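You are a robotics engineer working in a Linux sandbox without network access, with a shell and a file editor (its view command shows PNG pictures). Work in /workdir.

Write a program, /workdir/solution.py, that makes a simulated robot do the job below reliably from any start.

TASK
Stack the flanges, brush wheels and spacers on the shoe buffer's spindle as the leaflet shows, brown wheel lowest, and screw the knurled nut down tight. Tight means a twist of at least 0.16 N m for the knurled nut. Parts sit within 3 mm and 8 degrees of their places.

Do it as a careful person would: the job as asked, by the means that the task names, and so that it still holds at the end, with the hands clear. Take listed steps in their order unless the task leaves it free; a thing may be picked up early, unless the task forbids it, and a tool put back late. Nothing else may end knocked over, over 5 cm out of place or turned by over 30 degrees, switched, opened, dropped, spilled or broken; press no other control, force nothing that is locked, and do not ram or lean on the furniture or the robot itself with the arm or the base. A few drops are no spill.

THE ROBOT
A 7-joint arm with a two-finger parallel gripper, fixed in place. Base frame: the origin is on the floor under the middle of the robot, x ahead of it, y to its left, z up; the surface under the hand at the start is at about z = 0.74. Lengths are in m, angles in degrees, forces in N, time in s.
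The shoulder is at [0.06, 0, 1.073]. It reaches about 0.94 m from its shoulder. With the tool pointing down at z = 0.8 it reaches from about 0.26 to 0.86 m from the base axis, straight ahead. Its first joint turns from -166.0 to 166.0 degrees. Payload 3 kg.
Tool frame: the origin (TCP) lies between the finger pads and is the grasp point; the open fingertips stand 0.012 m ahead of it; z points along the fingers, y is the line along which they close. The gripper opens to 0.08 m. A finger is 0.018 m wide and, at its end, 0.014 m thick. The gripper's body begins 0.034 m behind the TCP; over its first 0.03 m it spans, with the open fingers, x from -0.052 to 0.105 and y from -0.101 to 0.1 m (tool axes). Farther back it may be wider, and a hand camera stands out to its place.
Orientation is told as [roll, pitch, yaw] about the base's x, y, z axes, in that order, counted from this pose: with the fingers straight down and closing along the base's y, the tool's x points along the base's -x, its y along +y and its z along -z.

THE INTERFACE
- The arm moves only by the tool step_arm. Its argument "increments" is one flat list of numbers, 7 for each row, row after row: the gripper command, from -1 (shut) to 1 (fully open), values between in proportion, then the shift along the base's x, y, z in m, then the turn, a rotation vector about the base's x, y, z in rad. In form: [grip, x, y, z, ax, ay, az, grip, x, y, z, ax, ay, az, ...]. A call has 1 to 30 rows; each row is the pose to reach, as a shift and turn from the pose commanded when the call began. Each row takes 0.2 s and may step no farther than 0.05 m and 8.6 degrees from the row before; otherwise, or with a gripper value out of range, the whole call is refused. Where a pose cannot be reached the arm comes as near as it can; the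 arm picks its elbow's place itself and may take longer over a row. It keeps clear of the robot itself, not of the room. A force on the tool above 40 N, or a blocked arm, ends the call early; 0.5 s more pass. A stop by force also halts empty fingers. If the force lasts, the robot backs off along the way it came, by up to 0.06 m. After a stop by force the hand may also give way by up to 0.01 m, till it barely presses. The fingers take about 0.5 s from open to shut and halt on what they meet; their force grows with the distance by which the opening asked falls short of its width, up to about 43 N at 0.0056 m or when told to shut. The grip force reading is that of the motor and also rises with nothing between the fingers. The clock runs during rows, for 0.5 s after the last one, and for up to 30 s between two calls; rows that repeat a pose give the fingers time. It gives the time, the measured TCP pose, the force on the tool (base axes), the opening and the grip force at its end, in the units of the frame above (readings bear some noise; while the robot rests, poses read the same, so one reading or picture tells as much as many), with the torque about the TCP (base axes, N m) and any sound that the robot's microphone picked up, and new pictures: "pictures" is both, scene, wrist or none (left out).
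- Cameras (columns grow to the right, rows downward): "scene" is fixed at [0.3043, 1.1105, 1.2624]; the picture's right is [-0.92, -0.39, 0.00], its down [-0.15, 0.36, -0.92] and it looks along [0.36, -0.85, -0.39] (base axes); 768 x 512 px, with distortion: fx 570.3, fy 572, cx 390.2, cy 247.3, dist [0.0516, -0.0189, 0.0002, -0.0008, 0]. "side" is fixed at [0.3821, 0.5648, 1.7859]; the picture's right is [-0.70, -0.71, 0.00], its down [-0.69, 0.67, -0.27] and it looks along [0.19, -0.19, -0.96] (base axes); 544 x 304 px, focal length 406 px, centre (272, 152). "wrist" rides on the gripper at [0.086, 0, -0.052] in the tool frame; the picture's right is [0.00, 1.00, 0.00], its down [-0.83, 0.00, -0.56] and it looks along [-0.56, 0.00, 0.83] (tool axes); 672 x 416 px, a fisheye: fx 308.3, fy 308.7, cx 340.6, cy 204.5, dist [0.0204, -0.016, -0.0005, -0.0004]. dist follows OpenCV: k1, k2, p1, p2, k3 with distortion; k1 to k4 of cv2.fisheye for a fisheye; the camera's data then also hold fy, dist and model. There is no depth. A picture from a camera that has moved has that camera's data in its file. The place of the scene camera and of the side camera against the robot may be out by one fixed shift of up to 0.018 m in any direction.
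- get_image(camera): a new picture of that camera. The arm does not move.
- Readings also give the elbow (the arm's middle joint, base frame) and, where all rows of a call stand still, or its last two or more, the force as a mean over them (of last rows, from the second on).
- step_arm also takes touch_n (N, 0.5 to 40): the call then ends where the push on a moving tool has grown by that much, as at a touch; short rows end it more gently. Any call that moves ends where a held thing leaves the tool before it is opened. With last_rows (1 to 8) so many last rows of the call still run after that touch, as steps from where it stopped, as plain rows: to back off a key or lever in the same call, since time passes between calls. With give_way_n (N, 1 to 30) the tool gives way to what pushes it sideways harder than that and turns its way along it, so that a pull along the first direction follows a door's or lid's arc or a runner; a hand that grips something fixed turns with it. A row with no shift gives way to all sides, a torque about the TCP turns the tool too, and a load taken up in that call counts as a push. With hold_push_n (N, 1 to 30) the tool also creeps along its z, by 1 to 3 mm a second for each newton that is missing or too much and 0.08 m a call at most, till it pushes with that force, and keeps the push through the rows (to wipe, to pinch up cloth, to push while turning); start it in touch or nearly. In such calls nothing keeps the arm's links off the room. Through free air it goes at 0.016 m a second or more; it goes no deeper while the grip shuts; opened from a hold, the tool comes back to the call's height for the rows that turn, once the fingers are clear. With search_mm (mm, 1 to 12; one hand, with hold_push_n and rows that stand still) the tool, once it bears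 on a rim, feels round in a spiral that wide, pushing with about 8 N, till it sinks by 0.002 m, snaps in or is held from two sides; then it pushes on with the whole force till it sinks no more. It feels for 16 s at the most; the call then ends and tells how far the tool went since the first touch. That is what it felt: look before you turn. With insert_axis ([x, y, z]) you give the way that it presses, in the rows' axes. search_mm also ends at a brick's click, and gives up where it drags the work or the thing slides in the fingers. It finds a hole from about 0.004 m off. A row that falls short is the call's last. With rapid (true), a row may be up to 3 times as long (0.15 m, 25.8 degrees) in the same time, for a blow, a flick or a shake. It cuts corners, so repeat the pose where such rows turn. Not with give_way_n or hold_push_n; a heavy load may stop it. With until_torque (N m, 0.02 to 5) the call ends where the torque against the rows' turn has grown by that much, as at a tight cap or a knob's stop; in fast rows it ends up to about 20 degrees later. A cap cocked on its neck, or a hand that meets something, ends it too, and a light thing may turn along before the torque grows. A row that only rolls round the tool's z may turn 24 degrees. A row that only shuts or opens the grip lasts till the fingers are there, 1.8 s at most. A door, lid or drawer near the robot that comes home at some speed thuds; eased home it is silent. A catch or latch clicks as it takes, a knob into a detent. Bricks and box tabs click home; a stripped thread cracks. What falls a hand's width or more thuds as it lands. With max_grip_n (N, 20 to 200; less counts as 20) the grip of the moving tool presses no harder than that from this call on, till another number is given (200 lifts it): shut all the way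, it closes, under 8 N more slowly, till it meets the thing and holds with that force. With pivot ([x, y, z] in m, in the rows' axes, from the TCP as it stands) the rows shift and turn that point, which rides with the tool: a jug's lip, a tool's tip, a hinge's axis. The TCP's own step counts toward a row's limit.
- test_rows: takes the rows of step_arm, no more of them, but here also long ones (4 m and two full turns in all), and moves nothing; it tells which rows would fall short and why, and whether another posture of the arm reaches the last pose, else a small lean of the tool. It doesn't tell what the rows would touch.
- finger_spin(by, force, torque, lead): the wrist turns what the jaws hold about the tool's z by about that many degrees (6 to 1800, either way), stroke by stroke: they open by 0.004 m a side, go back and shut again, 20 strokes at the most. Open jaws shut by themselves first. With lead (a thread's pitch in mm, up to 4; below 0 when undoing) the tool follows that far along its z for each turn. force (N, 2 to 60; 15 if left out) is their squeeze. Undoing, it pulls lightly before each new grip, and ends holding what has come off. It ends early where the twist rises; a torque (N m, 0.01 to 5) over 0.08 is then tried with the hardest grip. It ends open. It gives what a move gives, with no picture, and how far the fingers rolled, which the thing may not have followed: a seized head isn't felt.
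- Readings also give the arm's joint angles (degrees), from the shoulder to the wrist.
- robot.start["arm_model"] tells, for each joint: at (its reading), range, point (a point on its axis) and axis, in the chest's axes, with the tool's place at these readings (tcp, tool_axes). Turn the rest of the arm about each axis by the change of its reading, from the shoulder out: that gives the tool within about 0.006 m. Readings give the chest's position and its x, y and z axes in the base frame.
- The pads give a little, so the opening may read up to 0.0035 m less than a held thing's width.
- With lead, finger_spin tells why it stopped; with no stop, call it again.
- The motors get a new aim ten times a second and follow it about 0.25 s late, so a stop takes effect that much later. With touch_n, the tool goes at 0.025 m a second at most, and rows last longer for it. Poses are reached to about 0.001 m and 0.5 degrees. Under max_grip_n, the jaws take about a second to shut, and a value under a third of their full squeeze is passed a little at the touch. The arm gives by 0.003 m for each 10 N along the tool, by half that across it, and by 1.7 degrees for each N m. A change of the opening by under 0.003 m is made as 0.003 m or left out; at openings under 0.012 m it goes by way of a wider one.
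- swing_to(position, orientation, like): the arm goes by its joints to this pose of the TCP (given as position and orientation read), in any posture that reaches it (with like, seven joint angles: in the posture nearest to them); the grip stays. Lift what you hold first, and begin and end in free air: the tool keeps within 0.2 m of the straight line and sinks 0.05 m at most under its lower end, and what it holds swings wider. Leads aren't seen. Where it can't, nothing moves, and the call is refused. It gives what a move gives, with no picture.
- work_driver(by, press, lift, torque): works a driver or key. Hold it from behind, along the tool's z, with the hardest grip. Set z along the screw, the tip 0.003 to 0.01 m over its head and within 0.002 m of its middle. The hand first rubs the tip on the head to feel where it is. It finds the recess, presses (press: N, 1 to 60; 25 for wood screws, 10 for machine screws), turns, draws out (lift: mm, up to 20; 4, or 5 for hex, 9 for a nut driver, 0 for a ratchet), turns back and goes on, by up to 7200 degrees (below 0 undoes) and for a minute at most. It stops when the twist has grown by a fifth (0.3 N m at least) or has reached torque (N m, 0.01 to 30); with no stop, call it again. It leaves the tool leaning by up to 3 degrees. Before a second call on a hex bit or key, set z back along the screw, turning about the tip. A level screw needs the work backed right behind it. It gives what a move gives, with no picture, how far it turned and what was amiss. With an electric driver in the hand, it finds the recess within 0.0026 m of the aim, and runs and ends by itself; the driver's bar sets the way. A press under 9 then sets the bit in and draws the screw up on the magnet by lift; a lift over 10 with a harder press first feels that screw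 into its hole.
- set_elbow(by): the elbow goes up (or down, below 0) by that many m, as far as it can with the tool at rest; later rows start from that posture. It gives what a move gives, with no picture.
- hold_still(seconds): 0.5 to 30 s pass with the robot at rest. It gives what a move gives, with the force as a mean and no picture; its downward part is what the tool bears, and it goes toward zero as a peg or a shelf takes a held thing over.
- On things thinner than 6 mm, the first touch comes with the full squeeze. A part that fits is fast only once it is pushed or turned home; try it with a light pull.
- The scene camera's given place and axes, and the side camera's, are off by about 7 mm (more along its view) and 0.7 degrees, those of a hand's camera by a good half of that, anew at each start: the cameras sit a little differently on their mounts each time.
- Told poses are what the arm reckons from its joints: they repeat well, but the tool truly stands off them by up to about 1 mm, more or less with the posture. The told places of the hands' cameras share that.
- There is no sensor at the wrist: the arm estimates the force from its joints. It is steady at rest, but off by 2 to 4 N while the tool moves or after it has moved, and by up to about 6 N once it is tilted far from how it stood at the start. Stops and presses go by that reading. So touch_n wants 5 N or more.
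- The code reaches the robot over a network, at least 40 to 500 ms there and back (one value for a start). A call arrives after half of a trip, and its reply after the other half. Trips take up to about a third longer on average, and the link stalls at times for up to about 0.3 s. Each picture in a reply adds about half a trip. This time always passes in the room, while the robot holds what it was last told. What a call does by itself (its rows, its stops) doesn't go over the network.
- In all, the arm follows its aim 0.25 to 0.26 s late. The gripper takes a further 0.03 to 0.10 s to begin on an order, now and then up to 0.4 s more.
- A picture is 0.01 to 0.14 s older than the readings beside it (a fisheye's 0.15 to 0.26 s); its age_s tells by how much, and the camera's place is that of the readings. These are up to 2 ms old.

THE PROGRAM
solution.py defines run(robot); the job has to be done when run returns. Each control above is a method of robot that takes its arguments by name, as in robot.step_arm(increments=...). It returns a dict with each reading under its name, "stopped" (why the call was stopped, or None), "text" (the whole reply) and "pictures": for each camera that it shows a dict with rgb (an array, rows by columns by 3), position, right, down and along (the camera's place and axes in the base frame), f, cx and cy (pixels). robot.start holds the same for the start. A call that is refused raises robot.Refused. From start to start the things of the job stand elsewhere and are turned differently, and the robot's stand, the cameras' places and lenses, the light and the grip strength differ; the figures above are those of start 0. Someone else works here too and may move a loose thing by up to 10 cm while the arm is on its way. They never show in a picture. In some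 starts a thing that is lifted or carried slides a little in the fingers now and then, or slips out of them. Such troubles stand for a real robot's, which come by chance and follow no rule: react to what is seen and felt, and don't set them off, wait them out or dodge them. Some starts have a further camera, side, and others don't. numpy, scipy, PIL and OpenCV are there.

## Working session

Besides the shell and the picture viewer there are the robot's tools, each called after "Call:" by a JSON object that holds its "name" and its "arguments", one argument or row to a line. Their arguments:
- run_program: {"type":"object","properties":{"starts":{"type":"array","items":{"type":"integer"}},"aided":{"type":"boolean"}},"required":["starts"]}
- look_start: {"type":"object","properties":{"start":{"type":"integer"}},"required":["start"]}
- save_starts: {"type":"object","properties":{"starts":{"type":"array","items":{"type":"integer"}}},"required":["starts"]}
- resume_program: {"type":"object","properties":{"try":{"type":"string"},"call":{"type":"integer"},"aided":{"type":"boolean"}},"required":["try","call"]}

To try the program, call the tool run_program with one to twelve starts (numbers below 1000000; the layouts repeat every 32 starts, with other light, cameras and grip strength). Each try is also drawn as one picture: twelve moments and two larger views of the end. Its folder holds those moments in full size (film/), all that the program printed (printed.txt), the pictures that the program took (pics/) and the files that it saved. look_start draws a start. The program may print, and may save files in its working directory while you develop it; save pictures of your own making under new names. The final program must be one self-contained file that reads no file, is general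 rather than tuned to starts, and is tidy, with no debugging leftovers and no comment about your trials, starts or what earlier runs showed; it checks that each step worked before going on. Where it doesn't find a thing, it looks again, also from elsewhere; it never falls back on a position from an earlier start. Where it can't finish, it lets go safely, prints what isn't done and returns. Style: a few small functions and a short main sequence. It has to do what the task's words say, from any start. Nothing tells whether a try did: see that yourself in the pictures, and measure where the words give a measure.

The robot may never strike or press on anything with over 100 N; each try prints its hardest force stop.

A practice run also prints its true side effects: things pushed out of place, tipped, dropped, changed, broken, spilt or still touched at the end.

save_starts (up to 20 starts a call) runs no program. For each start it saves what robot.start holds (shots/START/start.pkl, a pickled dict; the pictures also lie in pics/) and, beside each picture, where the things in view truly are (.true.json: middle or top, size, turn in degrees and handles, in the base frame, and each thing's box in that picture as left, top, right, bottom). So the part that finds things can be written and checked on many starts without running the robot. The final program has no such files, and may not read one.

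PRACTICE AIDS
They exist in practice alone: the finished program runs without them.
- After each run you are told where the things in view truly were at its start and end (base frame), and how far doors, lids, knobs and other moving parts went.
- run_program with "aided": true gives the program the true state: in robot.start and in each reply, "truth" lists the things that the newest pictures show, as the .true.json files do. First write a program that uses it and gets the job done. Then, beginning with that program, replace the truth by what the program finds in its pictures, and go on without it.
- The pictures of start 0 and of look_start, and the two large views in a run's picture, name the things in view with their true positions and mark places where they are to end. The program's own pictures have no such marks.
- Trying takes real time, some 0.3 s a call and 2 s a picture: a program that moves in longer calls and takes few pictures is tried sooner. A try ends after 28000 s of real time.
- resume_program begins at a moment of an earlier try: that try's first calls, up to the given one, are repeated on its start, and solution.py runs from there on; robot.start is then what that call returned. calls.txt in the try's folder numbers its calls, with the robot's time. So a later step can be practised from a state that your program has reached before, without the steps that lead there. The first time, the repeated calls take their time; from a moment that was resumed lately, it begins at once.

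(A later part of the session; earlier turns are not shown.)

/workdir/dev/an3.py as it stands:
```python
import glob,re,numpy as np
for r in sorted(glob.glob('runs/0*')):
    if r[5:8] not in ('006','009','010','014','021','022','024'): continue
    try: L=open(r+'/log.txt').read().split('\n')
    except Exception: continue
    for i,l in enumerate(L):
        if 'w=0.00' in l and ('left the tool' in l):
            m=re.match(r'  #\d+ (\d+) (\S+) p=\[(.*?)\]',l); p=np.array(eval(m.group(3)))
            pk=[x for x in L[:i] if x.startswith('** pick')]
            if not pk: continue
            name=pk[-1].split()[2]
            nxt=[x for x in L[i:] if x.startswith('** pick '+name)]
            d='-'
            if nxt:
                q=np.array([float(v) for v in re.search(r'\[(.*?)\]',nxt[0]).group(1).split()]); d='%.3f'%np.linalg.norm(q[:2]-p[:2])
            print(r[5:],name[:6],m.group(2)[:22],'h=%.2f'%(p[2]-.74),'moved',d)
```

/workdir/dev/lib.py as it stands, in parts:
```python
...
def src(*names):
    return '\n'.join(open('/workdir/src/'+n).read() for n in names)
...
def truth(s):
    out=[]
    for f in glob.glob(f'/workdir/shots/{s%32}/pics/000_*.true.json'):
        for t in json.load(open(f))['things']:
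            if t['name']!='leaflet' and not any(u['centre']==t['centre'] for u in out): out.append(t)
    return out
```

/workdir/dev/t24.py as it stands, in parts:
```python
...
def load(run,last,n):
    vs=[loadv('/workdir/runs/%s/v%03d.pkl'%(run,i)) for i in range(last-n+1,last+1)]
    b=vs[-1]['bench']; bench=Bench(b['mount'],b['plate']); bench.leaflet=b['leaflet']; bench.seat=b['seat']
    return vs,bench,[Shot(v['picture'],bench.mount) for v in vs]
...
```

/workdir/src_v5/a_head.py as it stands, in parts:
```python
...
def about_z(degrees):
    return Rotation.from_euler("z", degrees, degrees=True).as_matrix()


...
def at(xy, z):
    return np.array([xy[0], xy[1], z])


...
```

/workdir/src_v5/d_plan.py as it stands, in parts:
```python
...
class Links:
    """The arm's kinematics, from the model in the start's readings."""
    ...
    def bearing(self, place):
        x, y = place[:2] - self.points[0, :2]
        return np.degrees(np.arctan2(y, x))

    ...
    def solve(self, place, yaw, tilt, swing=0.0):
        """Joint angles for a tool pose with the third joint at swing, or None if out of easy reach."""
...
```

```bash
cd /workdir && cat > dev/t28.py <<'EOF'
import sys; sys.path.insert(0,'/workdir/dev')
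from lib import *
exec(src('a_head.py','b_cam.py','c_parts.py','d_plan.py'))
for s,p in ((95,(0.708,0.665)),(101,(0.452,0.861))):
    st=pickle.load(open(f'/workdir/shots/{s}/start.pkl','rb')); L=Links(st)
    print(s,'shoulder',L.points[1].round(3),'r nut',np.linalg.norm(np.array(p)-L.points[0,:2]).round(3), np.degrees(L.limits).round().tolist())
    b=L.bearing(np.array([*p,0]))
    for turn,tilt in ((0,0),(0,12),(0,24),(180,-24),(180,-36),(180,-48),(180,-60)):
        r=0.7
        while L.solve(at(L.points[0,:2]+r*about_z(b)[:2,0],0.76),b+turn,tilt) is not None: r+=0.002
        print('   ',turn,tilt,round(r,3))
rs=[]
for s in range(32):
    st=pickle.load(open(f'/workdir/shots/{s}/start.pkl','rb')); L=Links(st)
    r=sorted([(round(float(np.linalg.norm(np.array(t['centre'][:2])-L.points[0,:2])),3),t['name'][:5]) for t in truth(s)])
    rs+= [x for x,_ in r]
    print(s,L.points[1].round(3),r[0],r[-3:])
rs=np.array(rs); print([(x,(rs>x).mean().round(2)) for x in (0.7,0.74,0.76,0.78,0.8,0.82,0.84)])
EOF
python3 dev/t28.py; python3 dev/an3.py 2>&1 | tail -40; awk '{printf "%d:%.0f:%s ", $1,$2,substr($4,1,2)}' runs/038_start101/calls.txt | fold -w 220 | sed -n 11,17p
```

```text
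95 shoulder [ 0.06  -0.     1.073] r nut 0.929 [[-164.0, 164.0], [-99.0, 99.0], [-164.0, 164.0], [6.0, 174.0], [-164.0, 164.0], [-33.0, 179.0], [-209.0, 119.0]]
    0 0 0.8
    0 12 0.836
    0 24 0.866
    180 -24 0.866
    180 -36 0.884
    180 -48 0.7
    180 -60 0.7
101 shoulder [0.06  0.    1.073] r nut 0.946 [[-164.0, 164.0], [-99.0, 99.0], [-164.0, 164.0], [6.0, 174.0], [-164.0, 164.0], [-33.0, 179.0], [-209.0, 119.0]]
    0 0 0.8
    0 12 0.836
    0 24 0.866
    180 -24 0.866
    180 -36 0.884
    180 -48 0.7
    180 -60 0.7
0 [0.06  0.    1.073] (0.499, 'brown') [(0.713, 'space'), (0.718, 'brass'), (0.854, 'black')]
1 [0.06  0.    1.073] (0.516, 'brown') [(0.782, 'brass'), (0.84, 'cream'), (0.888, 'black')]
2 [0.06  0.    1.073] (0.369, 'space') [(0.696, 'space'), (0.702, 'knurl'), (0.712, 'brass')]
3 [0.06  0.    1.073] (0.347, 'cream') [(0.709, 'knurl'), (0.721, 'brass'), (0.757, 'space')]
4 [0.06  0.    1.073] (0.417, 'cream') [(0.695, 'space'), (0.704, 'brass'), (0.723, 'knurl')]
5 [0.06  0.    1.073] (0.554, 'space') [(0.818, 'black'), (0.822, 'knurl'), (0.829, 'cream')]
6 [0.06  0.    1.073] (0.456, 'space') [(0.689, 'brass'), (0.692, 'brass'), (0.727, 'black')]
7 [0.06  0.    1.073] (0.553, 'brass') [(0.761, 'cream'), (0.834, 'knurl'), (0.836, 'brown')]
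8 [ 0.06  -0.     1.073] (0.45, 'brass') [(0.776, 'cream'), (0.793, 'brass'), (0.801, 'black')]
9 [0.06  0.    1.073] (0.498, 'brass') [(0.683, 'black'), (0.713, 'knurl'), (0.725, 'space')]
10 [ 0.06  -0.     1.073] (0.493, 'black') [(0.681, 'space'), (0.682, 'knurl'), (0.772, 'brass')]
11 [ 0.06  -0.     1.073] (0.554, 'black') [(0.755, 'brass'), (0.789, 'brown'), (0.849, 'cream')]
12 [0.06  0.    1.073] (0.452, 'brown') [(0.631, 'space'), (0.709, 'knurl'), (0.719, 'space')]
13 [0.06  0.    1.073] (0.447, 'cream') [(0.684, 'brass'), (0.718, 'black'), (0.734, 'space')]
14 [0.06  0.    1.073] (0.397, 'brown') [(0.689, 'brass'), (0.719, 'brass'), (0.736, 'black')]
15 [ 0.06  -0.     1.073] (0.494, 'space') [(0.739, 'brass'), (0.768, 'cream'), (0.796, 'brass')]
16 [ 0.06  -0.     1.073] (0.573, 'space') [(0.758, 'black'), (0.771, 'cream'), (0.822, 'brown')]
17 [0.06  0.    1.073] (0.396, 'brass') [(0.734, 'space'), (0.769, 'brown'), (0.779, 'black')]
18 [0.06  0.    1.073] (0.473, 'brown') [(0.751, 'black'), (0.752, 'brass'), (0.779, 'brass')]
19 [0.06  0.    1.073] (0.462, 'brown') [(0.781, 'cream'), (0.807, 'knurl'), (0.816, 'black')]
20 [ 0.06  -0.     1.073] (0.513, 'brass') [(0.747, 'black'), (0.779, 'knurl'), (0.807, 'brown')]
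21 [0.06  0.    1.073] (0.378, 'brown') [(0.641, 'space'), (0.694, 'brass'), (0.773, 'black')]
22 [ 0.06  -0.     1.073] (0.52, 'brass') [(0.727, 'brass'), (0.738, 'space'), (0.769, 'space')]
23 [0.06  0.    1.073] (0.448, 'space') [(0.713, 'brass'), (0.713, 'brown'), (0.758, 'knurl')]
24 [0.06  0.    1.073] (0.462, 'space') [(0.731, 'brown'), (0.744, 'cream'), (0.766, 'brass')]
25 [ 0.06  -0.     1.073] (0.465, 'space') [(0.698, 'brass'), (0.717, 'space'), (0.745, 'knurl')]
26 [0.06  0.    1.073] (0.496, 'brown') [(0.744, 'space'), (0.754, 'brass'), (0.841, 'knurl')]
27 [0.06  0.    1.073] (0.54, 'knurl') [(0.781, 'brass'), (0.836, 'cream'), (0.847, 'brown')]
28 [0.06  0.    1.073] (0.463, 'brass') [(0.785, 'space'), (0.794, 'cream'), (0.874, 'black')]
29 [0.06  0.    1.073] (0.359, 'knurl') [(0.694, 'brass'), (0.703, 'brass'), (0.734, 'space')]
30 [ 0.06  -0.     1.073] (0.514, 'brass') [(0.769, 'space'), (0.816, 'knurl'), (0.838, 'brown')]
31 [0.06  0.    1.073] (0.509, 'brass') [(0.788, 'cream'), (0.793, 'brown'), (0.845, 'knurl')]
[(0.7, np.float64(0.42)), (0.74, np.float64(0.25)), (0.76, np.float64(0.18)), (0.78, np.float64(0.12)), (0.8, np.float64(0.08)), (0.82, np.float64(0.06)), (0.84, np.float64(0.03))]
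009_start1 brown travel<carry_over<thre h=0.28 moved 0.023
009_start11 spacer go<rise<travel h=0.07 moved 0.002
009_start4 brass go<rise<travel h=0.09 moved 0.002
009_start4 brass go<rise<travel h=0.08 moved 0.002
009_start4 brass go<rise<travel h=0.27 moved 0.002
009_start6 cream go<rise<travel h=0.20 moved 0.040
010_start1 brown go<to_height<rise h=0.15 moved 0.026
010_start1 black go<to_height<rise h=0.13 moved 0.004
010_start15 brass travel<lower_onto<thre h=0.29 moved 0.039
010_start7 knurle go<to_height<rise h=0.23 moved 0.003
010_start7 knurle go<to_height<rise h=0.25 moved 0.201
010_start8 brass go<to_height<rise h=0.08 moved 0.000
010_start8 brass go<to_height<rise h=0.12 moved 0.005
010_start8 brass go<to_height<rise h=0.08 moved 0.002
010_start8 spacer travel<lower_onto<thre h=0.28 moved -
014_start12 brass go<to_height<rise h=0.22 moved 0.007
014_start3 brown swing<travel<lower_ont h=0.28 moved 0.109
014_start3 spacer swing<travel<lower_ont h=0.28 moved 0.046
014_start4 brass go<to_height<rise h=0.10 moved 0.003
014_start4 black go<to_height<rise h=0.10 moved 0.015
014_start4 knurle go<to_height<rise h=0.15 moved 0.001
014_start6 cream go<to_height<rise h=0.18 moved 0.093
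014_start6 knurle swing<travel<lower_ont h=0.27 moved -
021_start46 black swing<travel<lower_ont h=0.29 moved 0.063
021_start46 brass swing<travel<lower_ont h=0.29 moved 0.004
021_start48 brass go<to_height<rise h=0.08 moved 0.001
021_start51 brown go<to_height<rise h=0.11 moved 0.016
021_start51 brass go<to_height<rise h=0.08 moved 0.001
022_start55 black go<to_height<rise h=0.12 moved 0.001
022_start57 brass go<to_height<rise h=0.16 moved 0.004
022_start60 brass go<to_height<rise h=0.23 moved 0.013
022_start60 knurle go<to_height<rise h=0.11 moved 0.009
022_start63 brass go<to_height<rise h=0.12 moved 0.004
022_start63 knurle swing<travel<set_aside h=0.28 moved -
024_start60 knurle go<to_height<rise h=0.15 moved 0.052
024_start63 brown go<to_height<rise h=0.15 moved 0.016
024_start63 brass go<travel<lower_onto h=0.28 moved 0.016
024_start63 knurle go<to_height<rise h=0.14 moved 0.000
024_start65 brass go<to_height<rise h=0.09 moved 0.004
 214:586:st 215:589:st 216:590:ge 217:592:st 218:593:ge 219:597:st 220:600:st 221:602:st 222:604:st 223:608:sw 224:609:ge 225:611:sw 226:612:ge 227:615:sw 228:616:ge 229:620:sw 230:620:ge 231:624:sw 232:624:ge 233:627:sw
 234:628:ge 235:631:sw 236:632:ge 237:642:sw 238:650:st 239:651:ge 240:654:st 241:657:sw 242:665:st 243:666:ge 244:669:st 245:672:sw 246:680:st 247:680:ge 248:684:st 249:686:sw 250:695:st 251:695:ge 252:699:st 253:701:sw
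 254:710:st 255:710:ge 256:714:st 257:716:sw 258:725:st 259:725:ge 260:736:st 261:738:st 262:769:st 263:776:sw 264:776:ge 265:778:sw 266:779:ge 267:781:sw 268:782:ge 269:784:sw 270:785:ge 271:788:sw 272:789:ge 273:793:sw
 274:793:ge 275:796:sw 276:797:ge 277:808:sw 278:816:st 279:817:ge 280:820:st 281:823:sw 282:831:st 283:832:ge 284:835:st 285:838:sw 286:846:st 287:846:ge 288:850:st 289:852:sw 290:861:st 291:861:ge 292:865:st 293:867:sw
 294:876:st 295:876:ge 296:880:st 297:882:sw 298:891:st 299:891:ge 300:901:st 301:906:sw 302:908:st 303:908:ge 304:940:st 305:945:sw 306:948:st 307:949:ge 308:951:st 309:954:sw 310:958:st 311:958:ge 312:960:st 313:963:sw
 314:966:st 315:967:ge 316:969:st 317:972:sw 318:975:st 319:976:ge 320:978:st 321:981:sw 322:984:st 323:985:ge 324:987:st 325:990:sw 326:993:st 327:994:ge 328:1002:st 329:1003:st 330:1005:st 331:1011:sw 332:1012:ge 333:1
014:sw 334:1015:ge 335:1017:sw 336:1018:ge 337:1022:sw 338:1022:ge 339:1025:sw 340:1026:ge 341:1029:sw 342:1030:ge 343:1033:sw 344:1033:ge 345:1044:sw 346:1052:st 347:1053:ge 348:1056:st 349:1059:sw 350:1067:st 351:1068:
```

Call:
{"name": "run_program", "arguments": {
  "starts": [104,105,106,107,108,109,111,112,113,114,115,142]
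}}

```text
start 104: the program ran to its end; ended at 684 s after 236 calls; force stops 0; side effects: none; picture: runs/040_start104/film.png
truly, at the start (base frame, m): brass flange middle [0.527, 0.641, 0.744], turned -46.0 degrees; brown brush wheel middle [0.552, 0.299, 0.758], turned 51.0 degrees; spacer middle [0.344, 0.468, 0.745], turned -177.0 degrees; black brush wheel middle [0.408, 0.721, 0.758], turned -61.0 degrees; spacer middle [0.417, 0.407, 0.745], turned -84.0 degrees; cream wool wheel middle [0.594, 0.563, 0.758], turned 32.0 degrees; brass flange middle [0.461, 0.205, 0.744], turned -63.0 degrees; knurled nut middle [0.488, 0.584, 0.749], turned 21.0 degrees
truly, at the end (base frame, m): brass flange middle [0.509, 0.467, 0.77], turned -54.0 degrees; brown brush wheel middle [0.509, 0.467, 0.792], turned 76.0 degrees; spacer middle [0.509, 0.466, 0.861], turned 169.0 degrees; black brush wheel middle [0.509, 0.467, 0.838], turned -101.0 degrees; spacer middle [0.509, 0.466, 0.815], turned -86.0 degrees; cream wool wheel middle [0.509, 0.466, 0.884], turned 15.0 degrees; brass flange middle [0.509, 0.467, 0.906], turned -44.0 degrees; knurled nut middle [0.509, 0.467, 0.92], turned 18.0 degrees; leaflet middle [0.661, 0.775, 0.873], turned -46.0 degrees
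The nut stands a twist of 0.53 N m
All is stacked and tight

start 105: the program ran to its end; ended at 700 s after 237 calls; force stops 0; side effects: none; picture: runs/040_start105/film.png
truly, at the start (base frame, m): brass flange middle [0.42, 0.345, 0.744], turned 60.0 degrees; brown brush wheel middle [0.609, 0.158, 0.758], turned 6.0 degrees; spacer middle [0.32, 0.46, 0.745], turned -149.0 degrees; black brush wheel middle [0.513, 0.512, 0.758], turned 23.0 degrees; spacer middle [0.633, 0.445, 0.745], turned 124.0 degrees; cream wool wheel middle [0.652, 0.248, 0.758], turned 127.0 degrees; brass flange middle [0.548, 0.277, 0.744], turned -102.0 degrees; knurled nut middle [0.414, 0.619, 0.749], turned 124.0 degrees
truly, at the end (base frame, m): brass flange middle [0.509, 0.396, 0.77], turned 58.0 degrees; brown brush wheel middle [0.509, 0.396, 0.792], turned 15.0 degrees; spacer middle [0.509, 0.396, 0.861], turned -170.0 degrees; black brush wheel middle [0.509, 0.396, 0.838], turned 15.0 degrees; spacer middle [0.51, 0.396, 0.815], turned 128.0 degrees; cream wool wheel middle [0.509, 0.396, 0.884], turned 134.0 degrees; brass flange middle [0.51, 0.396, 0.906], turned -91.0 degrees; knurled nut middle [0.509, 0.396, 0.92], turned 103.0 degrees; leaflet middle [0.689, 0.681, 0.873], turned -37.0 degrees
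The nut stands a twist of 0.45 N m
All is stacked and tight

start 106: the program ran to its end; ended at 653 s after 238 calls; force stops 0; side effects: none; picture: runs/040_start106/film.png
truly, at the start (base frame, m): brass flange middle [0.715, 0.098, 0.744], turned -37.0 degrees; brown brush wheel middle [0.475, -0.479, 0.758], turned -167.0 degrees; spacer middle [0.496, -0.239, 0.745], turned -161.0 degrees; black brush wheel middle [0.553, -0.02, 0.758], turned 58.0 degrees; spacer middle [0.738, -0.058, 0.745], turned 17.0 degrees; cream wool wheel middle [0.564, -0.397, 0.758], turned 51.0 degrees; brass flange middle [0.618, -0.534, 0.744], turned -34.0 degrees; knurled nut middle [0.661, -0.323, 0.749], turned 99.0 degrees
truly, at the end (base frame, m): brass flange middle [0.591, -0.23, 0.906], turned -69.0 degrees; brown brush wheel middle [0.59, -0.23, 0.792], turned -149.0 degrees; spacer middle [0.59, -0.23, 0.815], turned -155.0 degrees; black brush wheel middle [0.59, -0.23, 0.838], turned 30.0 degrees; spacer middle [0.59, -0.23, 0.861], turned -5.0 degrees; cream wool wheel middle [0.59, -0.23, 0.884], turned 90.0 degrees; brass flange middle [0.59, -0.23, 0.77], turned -14.0 degrees; knurled nut middle [0.59, -0.23, 0.92], turned 104.0 degrees; leaflet middle [0.896, -0.105, 0.873], turned -94.0 degrees
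The nut stands a twist of 0.58 N m
All is stacked and tight

start 107: the program ran to its end; ended at 751 s after 268 calls; force stops 0; side effects: none; picture: runs/040_start107/film.png
truly, at the start (base frame, m): brass flange middle [0.704, -0.392, 0.744], turned 23.0 degrees; brown brush wheel middle [0.393, -0.715, 0.758], turned -98.0 degrees; spacer middle [0.261, -0.531, 0.745], turned -62.0 degrees; black brush wheel middle [0.45, -0.395, 0.758], turned 151.0 degrees; spacer middle [0.472, -0.621, 0.745], turned -88.0 degrees; cream wool wheel middle [0.278, -0.821, 0.758], turned 70.0 degrees; brass flange middle [0.278, -0.671, 0.744], turned -76.0 degrees; knurled nut middle [0.361, -0.492, 0.749], turned -98.0 degrees
truly, at the end (base frame, m): brass flange middle [0.396, -0.58, 0.906], turned -6.0 degrees; brown brush wheel middle [0.396, -0.58, 0.792], turned -75.0 degrees; spacer middle [0.396, -0.58, 0.861], turned -52.0 degrees; black brush wheel middle [0.396, -0.58, 0.838], turned 164.0 degrees; spacer middle [0.395, -0.58, 0.815], turned -92.0 degrees; cream wool wheel middle [0.396, -0.58, 0.884], turned 106.0 degrees; brass flange middle [0.396, -0.58, 0.77], turned -64.0 degrees; knurled nut middle [0.396, -0.58, 0.92], turned -99.0 degrees; leaflet middle [0.667, -0.816, 0.873], turned -133.0 degrees
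Looking again: the brown brush wheel slipped out of the fingers
The nut stands a twist of 0.60 N m
All is stacked and tight

start 108: the program ran to its end; ended at 774 s after 294 calls; force stops 0; side effects: none; picture: runs/040_start108/film.png
truly, at the start (base frame, m): brass flange middle [0.499, 0.138, 0.744], turned 138.0 degrees; brown brush wheel middle [0.511, 0.028, 0.758], turned -5.0 degrees; spacer middle [0.667, 0.173, 0.745], turned 103.0 degrees; black brush wheel middle [0.526, 0.327, 0.758], turned 16.0 degrees; spacer middle [0.669, 0.381, 0.745], turned 159.0 degrees; cream wool wheel middle [0.663, 0.058, 0.758], turned -162.0 degrees; brass flange middle [0.655, -0.023, 0.744], turned 14.0 degrees; knurled nut middle [0.694, 0.317, 0.749], turned -60.0 degrees
truly, at the end (base frame, m): brass flange middle [0.59, 0.17, 0.77], turned 138.0 degrees; brown brush wheel middle [0.59, 0.17, 0.792], turned 30.0 degrees; spacer middle [0.59, 0.17, 0.815], turned 159.0 degrees; black brush wheel middle [0.59, 0.17, 0.838], turned -30.0 degrees; spacer middle [0.59, 0.17, 0.861], turned 141.0 degrees; cream wool wheel middle [0.59, 0.17, 0.884], turned -150.0 degrees; brass flange middle [0.59, 0.17, 0.906], turned 34.0 degrees; knurled nut middle [0.59, 0.17, 0.92], turned -71.0 degrees; leaflet middle [0.927, 0.303, 0.873], turned -80.0 degrees
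Looking again: the spacer slipped out of the fingers
Looking again: the spacer slipped out of the fingers
The nut stands a twist of 0.33 N m
All is stacked and tight

start 109: the program ran to its end; ended at 784 s after 265 calls; force stops 0; side effects: none; picture: runs/040_start109/film.png
truly, at the start (base frame, m): brass flange middle [0.676, 0.298, 0.744], turned 18.0 degrees; brown brush wheel middle [0.651, 0.069, 0.758], turned -29.0 degrees; spacer middle [0.485, 0.212, 0.745], turned 23.0 degrees; black brush wheel middle [0.748, 0.205, 0.758], turned -31.0 degrees; spacer middle [0.785, 0.115, 0.745], turned 45.0 degrees; cream wool wheel middle [0.506, 0.032, 0.758], turned 62.0 degrees; brass flange middle [0.63, -0.083, 0.744], turned -13.0 degrees; knurled nut middle [0.514, 0.115, 0.749], turned 152.0 degrees
truly, at the end (base frame, m): brass flange middle [0.59, 0.17, 0.77], turned 10.0 degrees; brown brush wheel middle [0.59, 0.17, 0.792], turned -30.0 degrees; spacer middle [0.59, 0.17, 0.815], turned 15.0 degrees; black brush wheel middle [0.59, 0.17, 0.838], turned -31.0 degrees; spacer middle [0.59, 0.17, 0.861], turned 50.0 degrees; cream wool wheel middle [0.59, 0.17, 0.884], turned 91.0 degrees; brass flange middle [0.59, 0.171, 0.906], turned 15.0 degrees; knurled nut middle [0.59, 0.17, 0.92], turned 156.0 degrees; leaflet middle [0.935, 0.044, 0.873], turned -90.0 degrees
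Looking again: the cream wool wheel slipped out of the fingers
The nut stands a twist of 0.49 N m
All is stacked and tight

start 111: the program ran to its end; ended at 740 s after 240 calls; force stops 0; side effects: none; picture: runs/040_start111/film.png
truly, at the start (base frame, m): brass flange middle [0.655, 0.529, 0.744], turned -132.0 degrees; brown brush wheel middle [0.658, 0.241, 0.758], turned -81.0 degrees; spacer middle [0.427, 0.331, 0.745], turned -116.0 degrees; black brush wheel middle [0.337, 0.532, 0.758], turned -115.0 degrees; spacer middle [0.511, 0.333, 0.745], turned 44.0 degrees; cream wool wheel middle [0.719, 0.395, 0.758], turned -160.0 degrees; brass flange middle [0.771, 0.2, 0.744], turned -168.0 degrees; knurled nut middle [0.449, 0.414, 0.749], turned -154.0 degrees
truly, at the end (base frame, m): brass flange middle [0.509, 0.467, 0.77], turned -118.0 degrees; brown brush wheel middle [0.509, 0.467, 0.792], turned -38.0 degrees; spacer middle [0.509, 0.467, 0.861], turned -112.0 degrees; black brush wheel middle [0.509, 0.467, 0.838], turned -108.0 degrees; spacer middle [0.509, 0.467, 0.815], turned 68.0 degrees; cream wool wheel middle [0.509, 0.466, 0.884], turned -165.0 degrees; brass flange middle [0.509, 0.467, 0.906], turned -137.0 degrees; knurled nut middle [0.509, 0.467, 0.92], turned -104.0 degrees; leaflet middle [0.809, 0.63, 0.873], turned -48.0 degrees
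The nut stands a twist of 0.57 N m
All is stacked and tight

start 112: the program ran to its end; ended at 893 s after 287 calls; force stops 0; side effects: none; picture: runs/040_start112/film.png
truly, at the start (base frame, m): brass flange middle [0.466, 0.604, 0.744], turned -21.0 degrees; brown brush wheel middle [0.736, 0.468, 0.758], turned -39.0 degrees; spacer middle [0.538, 0.315, 0.745], turned -79.0 degrees; black brush wheel middle [0.383, 0.686, 0.758], turned -117.0 degrees; spacer middle [0.522, 0.551, 0.745], turned 113.0 degrees; cream wool wheel middle [0.767, 0.308, 0.758], turned 134.0 degrees; brass flange middle [0.604, 0.492, 0.744], turned -28.0 degrees; knurled nut middle [0.474, 0.45, 0.749], turned 18.0 degrees
truly, at the end (base frame, m): brass flange middle [0.58, 0.396, 0.906], turned -39.0 degrees; brown brush wheel middle [0.58, 0.396, 0.792], turned 16.0 degrees; spacer middle [0.58, 0.396, 0.815], turned -72.0 degrees; black brush wheel middle [0.58, 0.396, 0.838], turned -165.0 degrees; spacer middle [0.58, 0.396, 0.861], turned 108.0 degrees; cream wool wheel middle [0.579, 0.396, 0.884], turned 135.0 degrees; brass flange middle [0.58, 0.396, 0.77], turned -33.0 degrees; knurled nut middle [0.58, 0.396, 0.92], turned 8.0 degrees; leaflet middle [0.799, 0.671, 0.873], turned -39.0 degrees
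Looking again: the spacer is not where it was
The nut stands a twist of 0.54 N m
All is stacked and tight

start 113: the program ran to its end; ended at 754 s after 263 calls; force stops 0; side effects: none; picture: runs/040_start113/film.png
truly, at the start (base frame, m): brass flange middle [0.241, 0.709, 0.744], turned 146.0 degrees; brown brush wheel middle [0.575, 0.571, 0.758], turned -90.0 degrees; spacer middle [0.547, 0.358, 0.745], turned -18.0 degrees; black brush wheel middle [0.502, 0.641, 0.758], turned -46.0 degrees; spacer middle [0.413, 0.644, 0.745], turned 110.0 degrees; cream wool wheel middle [0.621, 0.392, 0.758], turned 47.0 degrees; brass flange middle [0.352, 0.267, 0.744], turned -31.0 degrees; knurled nut middle [0.343, 0.665, 0.749], turned 29.0 degrees
truly, at the end (base frame, m): brass flange middle [0.473, 0.502, 0.906], turned 121.0 degrees; brown brush wheel middle [0.474, 0.502, 0.792], turned -106.0 degrees; spacer middle [0.474, 0.502, 0.861], turned -5.0 degrees; black brush wheel middle [0.473, 0.502, 0.838], turned -45.0 degrees; spacer middle [0.474, 0.502, 0.815], turned 100.0 degrees; cream wool wheel middle [0.474, 0.502, 0.884], turned 74.0 degrees; brass flange middle [0.474, 0.502, 0.77], turned -19.0 degrees; knurled nut middle [0.474, 0.502, 0.92], turned 14.0 degrees; leaflet middle [0.743, 0.725, 0.873], turned -39.0 degrees
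Looking again: the brass flange is not where it was
The nut stands a twist of 0.51 N m
All is stacked and tight

start 114: the program ran to its end; ended at 712 s after 237 calls; force stops 0; side effects: none; picture: runs/040_start114/film.png
truly, at the start (base frame, m): brass flange middle [0.511, 0.635, 0.744], turned -172.0 degrees; brown brush wheel middle [0.418, 0.309, 0.758], turned -104.0 degrees; spacer middle [0.583, 0.426, 0.745], turned -90.0 degrees; black brush wheel middle [0.569, 0.552, 0.758], turned 14.0 degrees; spacer middle [0.565, 0.266, 0.745], turned -123.0 degrees; cream wool wheel middle [0.647, 0.467, 0.758], turned -62.0 degrees; brass flange middle [0.741, 0.319, 0.744], turned 6.0 degrees; knurled nut middle [0.549, 0.349, 0.749], turned -104.0 degrees
truly, at the end (base frame, m): brass flange middle [0.474, 0.431, 0.77], turned 179.0 degrees; brown brush wheel middle [0.474, 0.431, 0.792], turned -103.0 degrees; spacer middle [0.474, 0.431, 0.815], turned -83.0 degrees; black brush wheel middle [0.474, 0.431, 0.838], turned 15.0 degrees; spacer middle [0.474, 0.432, 0.861], turned -103.0 degrees; cream wool wheel middle [0.474, 0.431, 0.884], turned -45.0 degrees; brass flange middle [0.474, 0.431, 0.906], turned 26.0 degrees; knurled nut middle [0.474, 0.431, 0.92], turned -93.0 degrees; leaflet middle [0.774, 0.629, 0.873], turned -43.0 degrees
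The nut stands a twist of 0.50 N m
All is stacked and tight

start 115: the program ran to its end; ended at 663 s after 240 calls; force stops 0; side effects: none; picture: runs/040_start115/film.png
truly, at the start (base frame, m): brass flange middle [0.468, 0.442, 0.744], turned -83.0 degrees; brown brush wheel middle [0.477, 0.199, 0.758], turned -22.0 degrees; spacer middle [0.768, 0.262, 0.745], turned 135.0 degrees; black brush wheel middle [0.701, 0.506, 0.758], turned -147.0 degrees; spacer middle [0.555, 0.486, 0.745], turned 107.0 degrees; cream wool wheel middle [0.754, 0.361, 0.758], turned 71.0 degrees; brass flange middle [0.624, 0.169, 0.744], turned -137.0 degrees; knurled nut middle [0.623, 0.578, 0.749], turned 105.0 degrees
truly, at the end (base frame, m): brass flange middle [0.59, 0.37, 0.77], turned -96.0 degrees; brown brush wheel middle [0.59, 0.37, 0.792], turned -33.0 degrees; spacer middle [0.59, 0.37, 0.861], turned 147.0 degrees; black brush wheel middle [0.59, 0.37, 0.838], turned -150.0 degrees; spacer middle [0.59, 0.37, 0.815], turned 97.0 degrees; cream wool wheel middle [0.59, 0.37, 0.884], turned 92.0 degrees; brass flange middle [0.59, 0.37, 0.906], turned -118.0 degrees; knurled nut middle [0.59, 0.37, 0.92], turned 95.0 degrees; leaflet middle [0.94, 0.268, 0.873], turned -95.0 degrees
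The nut stands a twist of 0.46 N m
All is stacked and tight

start 142: the program ran to its end; ended at 959 s after 345 calls; force stops 0; side effects: none; picture: runs/040_start142/film.png
truly, at the start (base frame, m): brass flange middle [0.664, 0.391, 0.744], turned 101.0 degrees; brown brush wheel middle [0.431, 0.143, 0.758], turned 135.0 degrees; spacer middle [0.449, 0.239, 0.745], turned 46.0 degrees; black brush wheel middle [0.581, 0.52, 0.758], turned 4.0 degrees; spacer middle [0.719, 0.111, 0.745], turned 65.0 degrees; cream wool wheel middle [0.517, -0.019, 0.758], turned 75.0 degrees; brass flange middle [0.707, 0.237, 0.744], turned 55.0 degrees; knurled nut middle [0.485, 0.317, 0.749], turned 157.0 degrees
truly, at the end (base frame, m): brass flange middle [0.59, 0.17, 0.906], turned 86.0 degrees; brown brush wheel middle [0.59, 0.17, 0.792], turned 153.0 degrees; spacer middle [0.59, 0.17, 0.861], turned 31.0 degrees; black brush wheel middle [0.59, 0.17, 0.838], turned -30.0 degrees; spacer middle [0.59, 0.17, 0.815], turned 72.0 degrees; cream wool wheel middle [0.59, 0.17, 0.884], turned 90.0 degrees; brass flange middle [0.59, 0.17, 0.77], turned 52.0 degrees; knurled nut middle [0.59, 0.17, 0.92], turned 137.0 degrees; leaflet middle [0.916, 0.184, 0.873], turned -86.0 degrees
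Looking again: the knurled nut slipped out of the fingers
Looking again: the knurled nut slipped out of the fingers
The nut stands a twist of 0.54 N m
All is stacked and tight
```

```bash
cd /workdir && md5sum solution.py runs/038_start92/solution.py runs/040_start142/solution.py && grep -nE "open\(|pickle|DBG|LOG|SAY|truth|/workdir|import (os|sys)" solution.py; grep -n "print(" solution.py; grep -n "#" solution.py | grep -v -- "# ---" | cut -c1-150; python3 -m pyflakes solution.py 2>/dev/null; python3 - <<'EOF'
import cv2,glob,numpy as np
ims=[]
for s in (104,105,106,107,108,109,111,112,113,114,115,142):
    f=sorted(glob.glob(f'runs/040_start{s}/film/*.png'))[-1]
    i=cv2.resize(cv2.imread(f),(480,320),interpolation=cv2.INTER_AREA); cv2.putText(i,str(s),(6,20),0,0.7,(0,255,255),2); ims.append(i)
cv2.imwrite('o.png',np.vstack([np.hstack(ims[r:r+4]) for r in (0,4,8)]))
EOF
for d in runs/038_* runs/040_*; do echo "$(basename $d) slips=$(grep -c slipped $d/printed.txt) met=$(grep -c 'met something' $d/printed.txt) $(grep -o '[0-9.]* N m' $d/printed.txt) $(tail -1 $d/printed.txt)"; done
```

```text
8b127926e97713df08d00c057001f876  solution.py
8b127926e97713df08d00c057001f876  runs/038_start92/solution.py
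8b127926e97713df08d00c057001f876  runs/040_start142/solution.py
978:            print(f"The nut stands a twist of {twist:.2f} N m")
1040:        print("Nothing is done: the spindle was not found")
1050:            print("Looking again:", trouble)
1053:    print("Not done: " + ", ".join(kind.name for kind in bench.todo) if bench.todo else "All is stacked and tight")
45:COLLAR, HEX_TOP, TIP = 0.026, 0.162, 0.186   # heights on the spindle, over the table
46:FINGERTIP, PALM = 0.012, 0.034    # ahead of and behind the TCP
47:TRAVEL = 0.28                     # height of the TCP over the table at which all is clear
48:FAINT = 10.0                      # grey levels a pixel at which an edge in good light counts by half
49:PLAIN = 0.24                      # score from which a part's face counts as seen
50:TIGHT, PITCH = 0.16, 1.25         # the nut's twist in N m and its thread in mm
51:STROKE = 150                      # degrees that the last joint can turn the nut without the elbow's help
52:PATIENCE = 12                     # fresh looks at the table for one part before giving up
53:SIDES = (-65, 15, 95, 175)        # yaws, counted from a thing's bearing, to see it all round
188:        if np.nanmedian(tone[border > 0, 0]) < 0.25:   # the leaflet's drawing of it lies on white
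260:    rgb = shot.colours(points) @ (4 * np.eye(3) - 1)   # colour counts four times as much as brightness
446:ROOMY = 0.015      # clearance that needs no further search
448:LOW_VIEW = 7       # tilt beyond which the camera is too low to see the top of a held part
568:# offset: from the TCP to the part's foot, in the tool's axes; corner: of its bore, counted from the tool's yaw
623:    liked = bearing + (30, 30, 30, 90, -30)[bench.looks % 5]   # another way round if it keeps failing
038_start100 slips=1 met=0 0.53 N m All is stacked and tight
038_start101 slips=1 met=0  Not done: knurled nut
038_start102 slips=2 met=0 0.55 N m All is stacked and tight
038_start103 slips=0 met=0 0.39 N m All is stacked and tight
038_start92 slips=0 met=0 0.46 N m All is stacked and tight
038_start93 slips=0 met=0 0.52 N m All is stacked and tight
038_start94 slips=0 met=0 0.52 N m All is stacked and tight
038_start95 slips=0 met=0  Not done: knurled nut
038_start96 slips=0 met=0 0.50 N m All is stacked and tight
038_start97 slips=2 met=0 0.42 N m All is stacked and tight
038_start98 slips=2 met=0 0.47 N m All is stacked and tight
038_start99 slips=0 met=1 0.55 N m All is stacked and tight
040_start104 slips=0 met=0 0.53 N m All is stacked and tight
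040_start105 slips=0 met=0 0.45 N m All is stacked and tight
040_start106 slips=0 met=0 0.58 N m All is stacked and tight
040_start107 slips=1 met=0 0.60 N m All is stacked and tight
040_start108 slips=2 met=0 0.33 N m All is stacked and tight
040_start109 slips=1 met=0 0.49 N m All is stacked and tight
040_start111 slips=0 met=0 0.57 N m All is stacked and tight
040_start112 slips=0 met=0 0.54 N m All is stacked and tight
040_start113 slips=0 met=0 0.51 N m All is stacked and tight
040_start114 slips=0 met=0 0.50 N m All is stacked and tight
040_start115 slips=0 met=0 0.46 N m All is stacked and tight
040_start142 slips=2 met=0 0.54 N m All is stacked and tight
```

View /workdir/o.png

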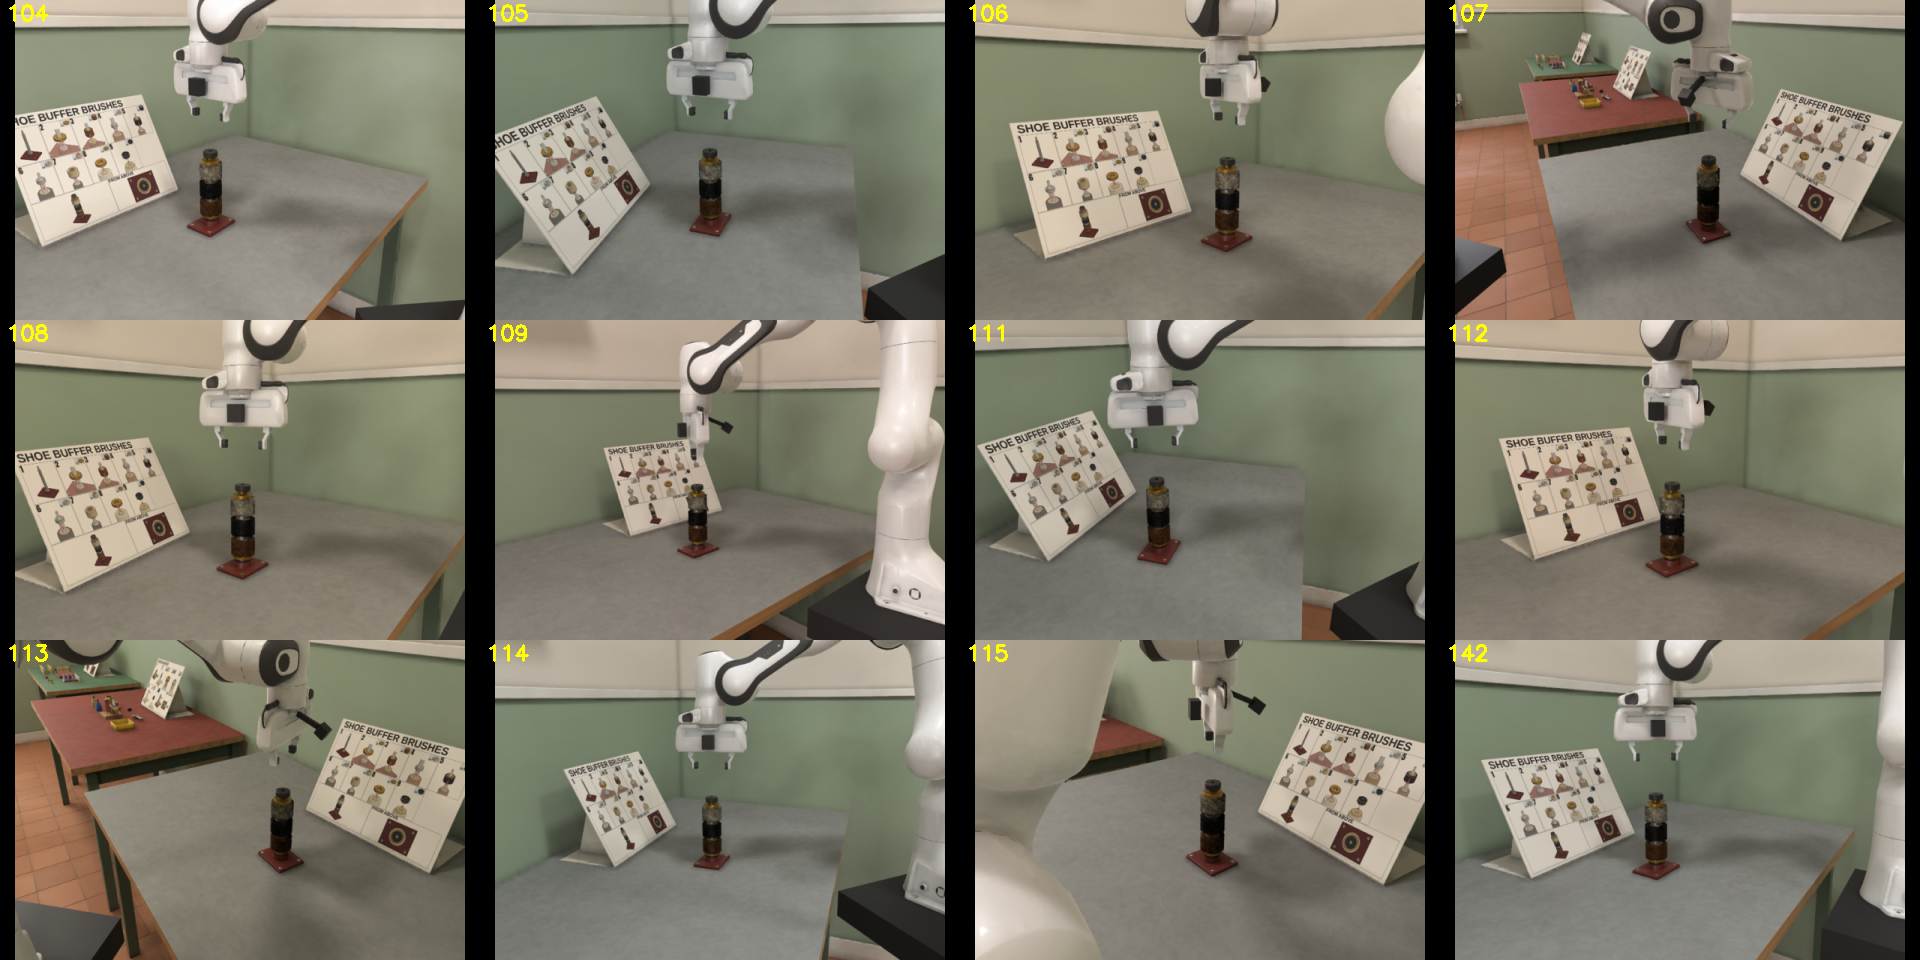

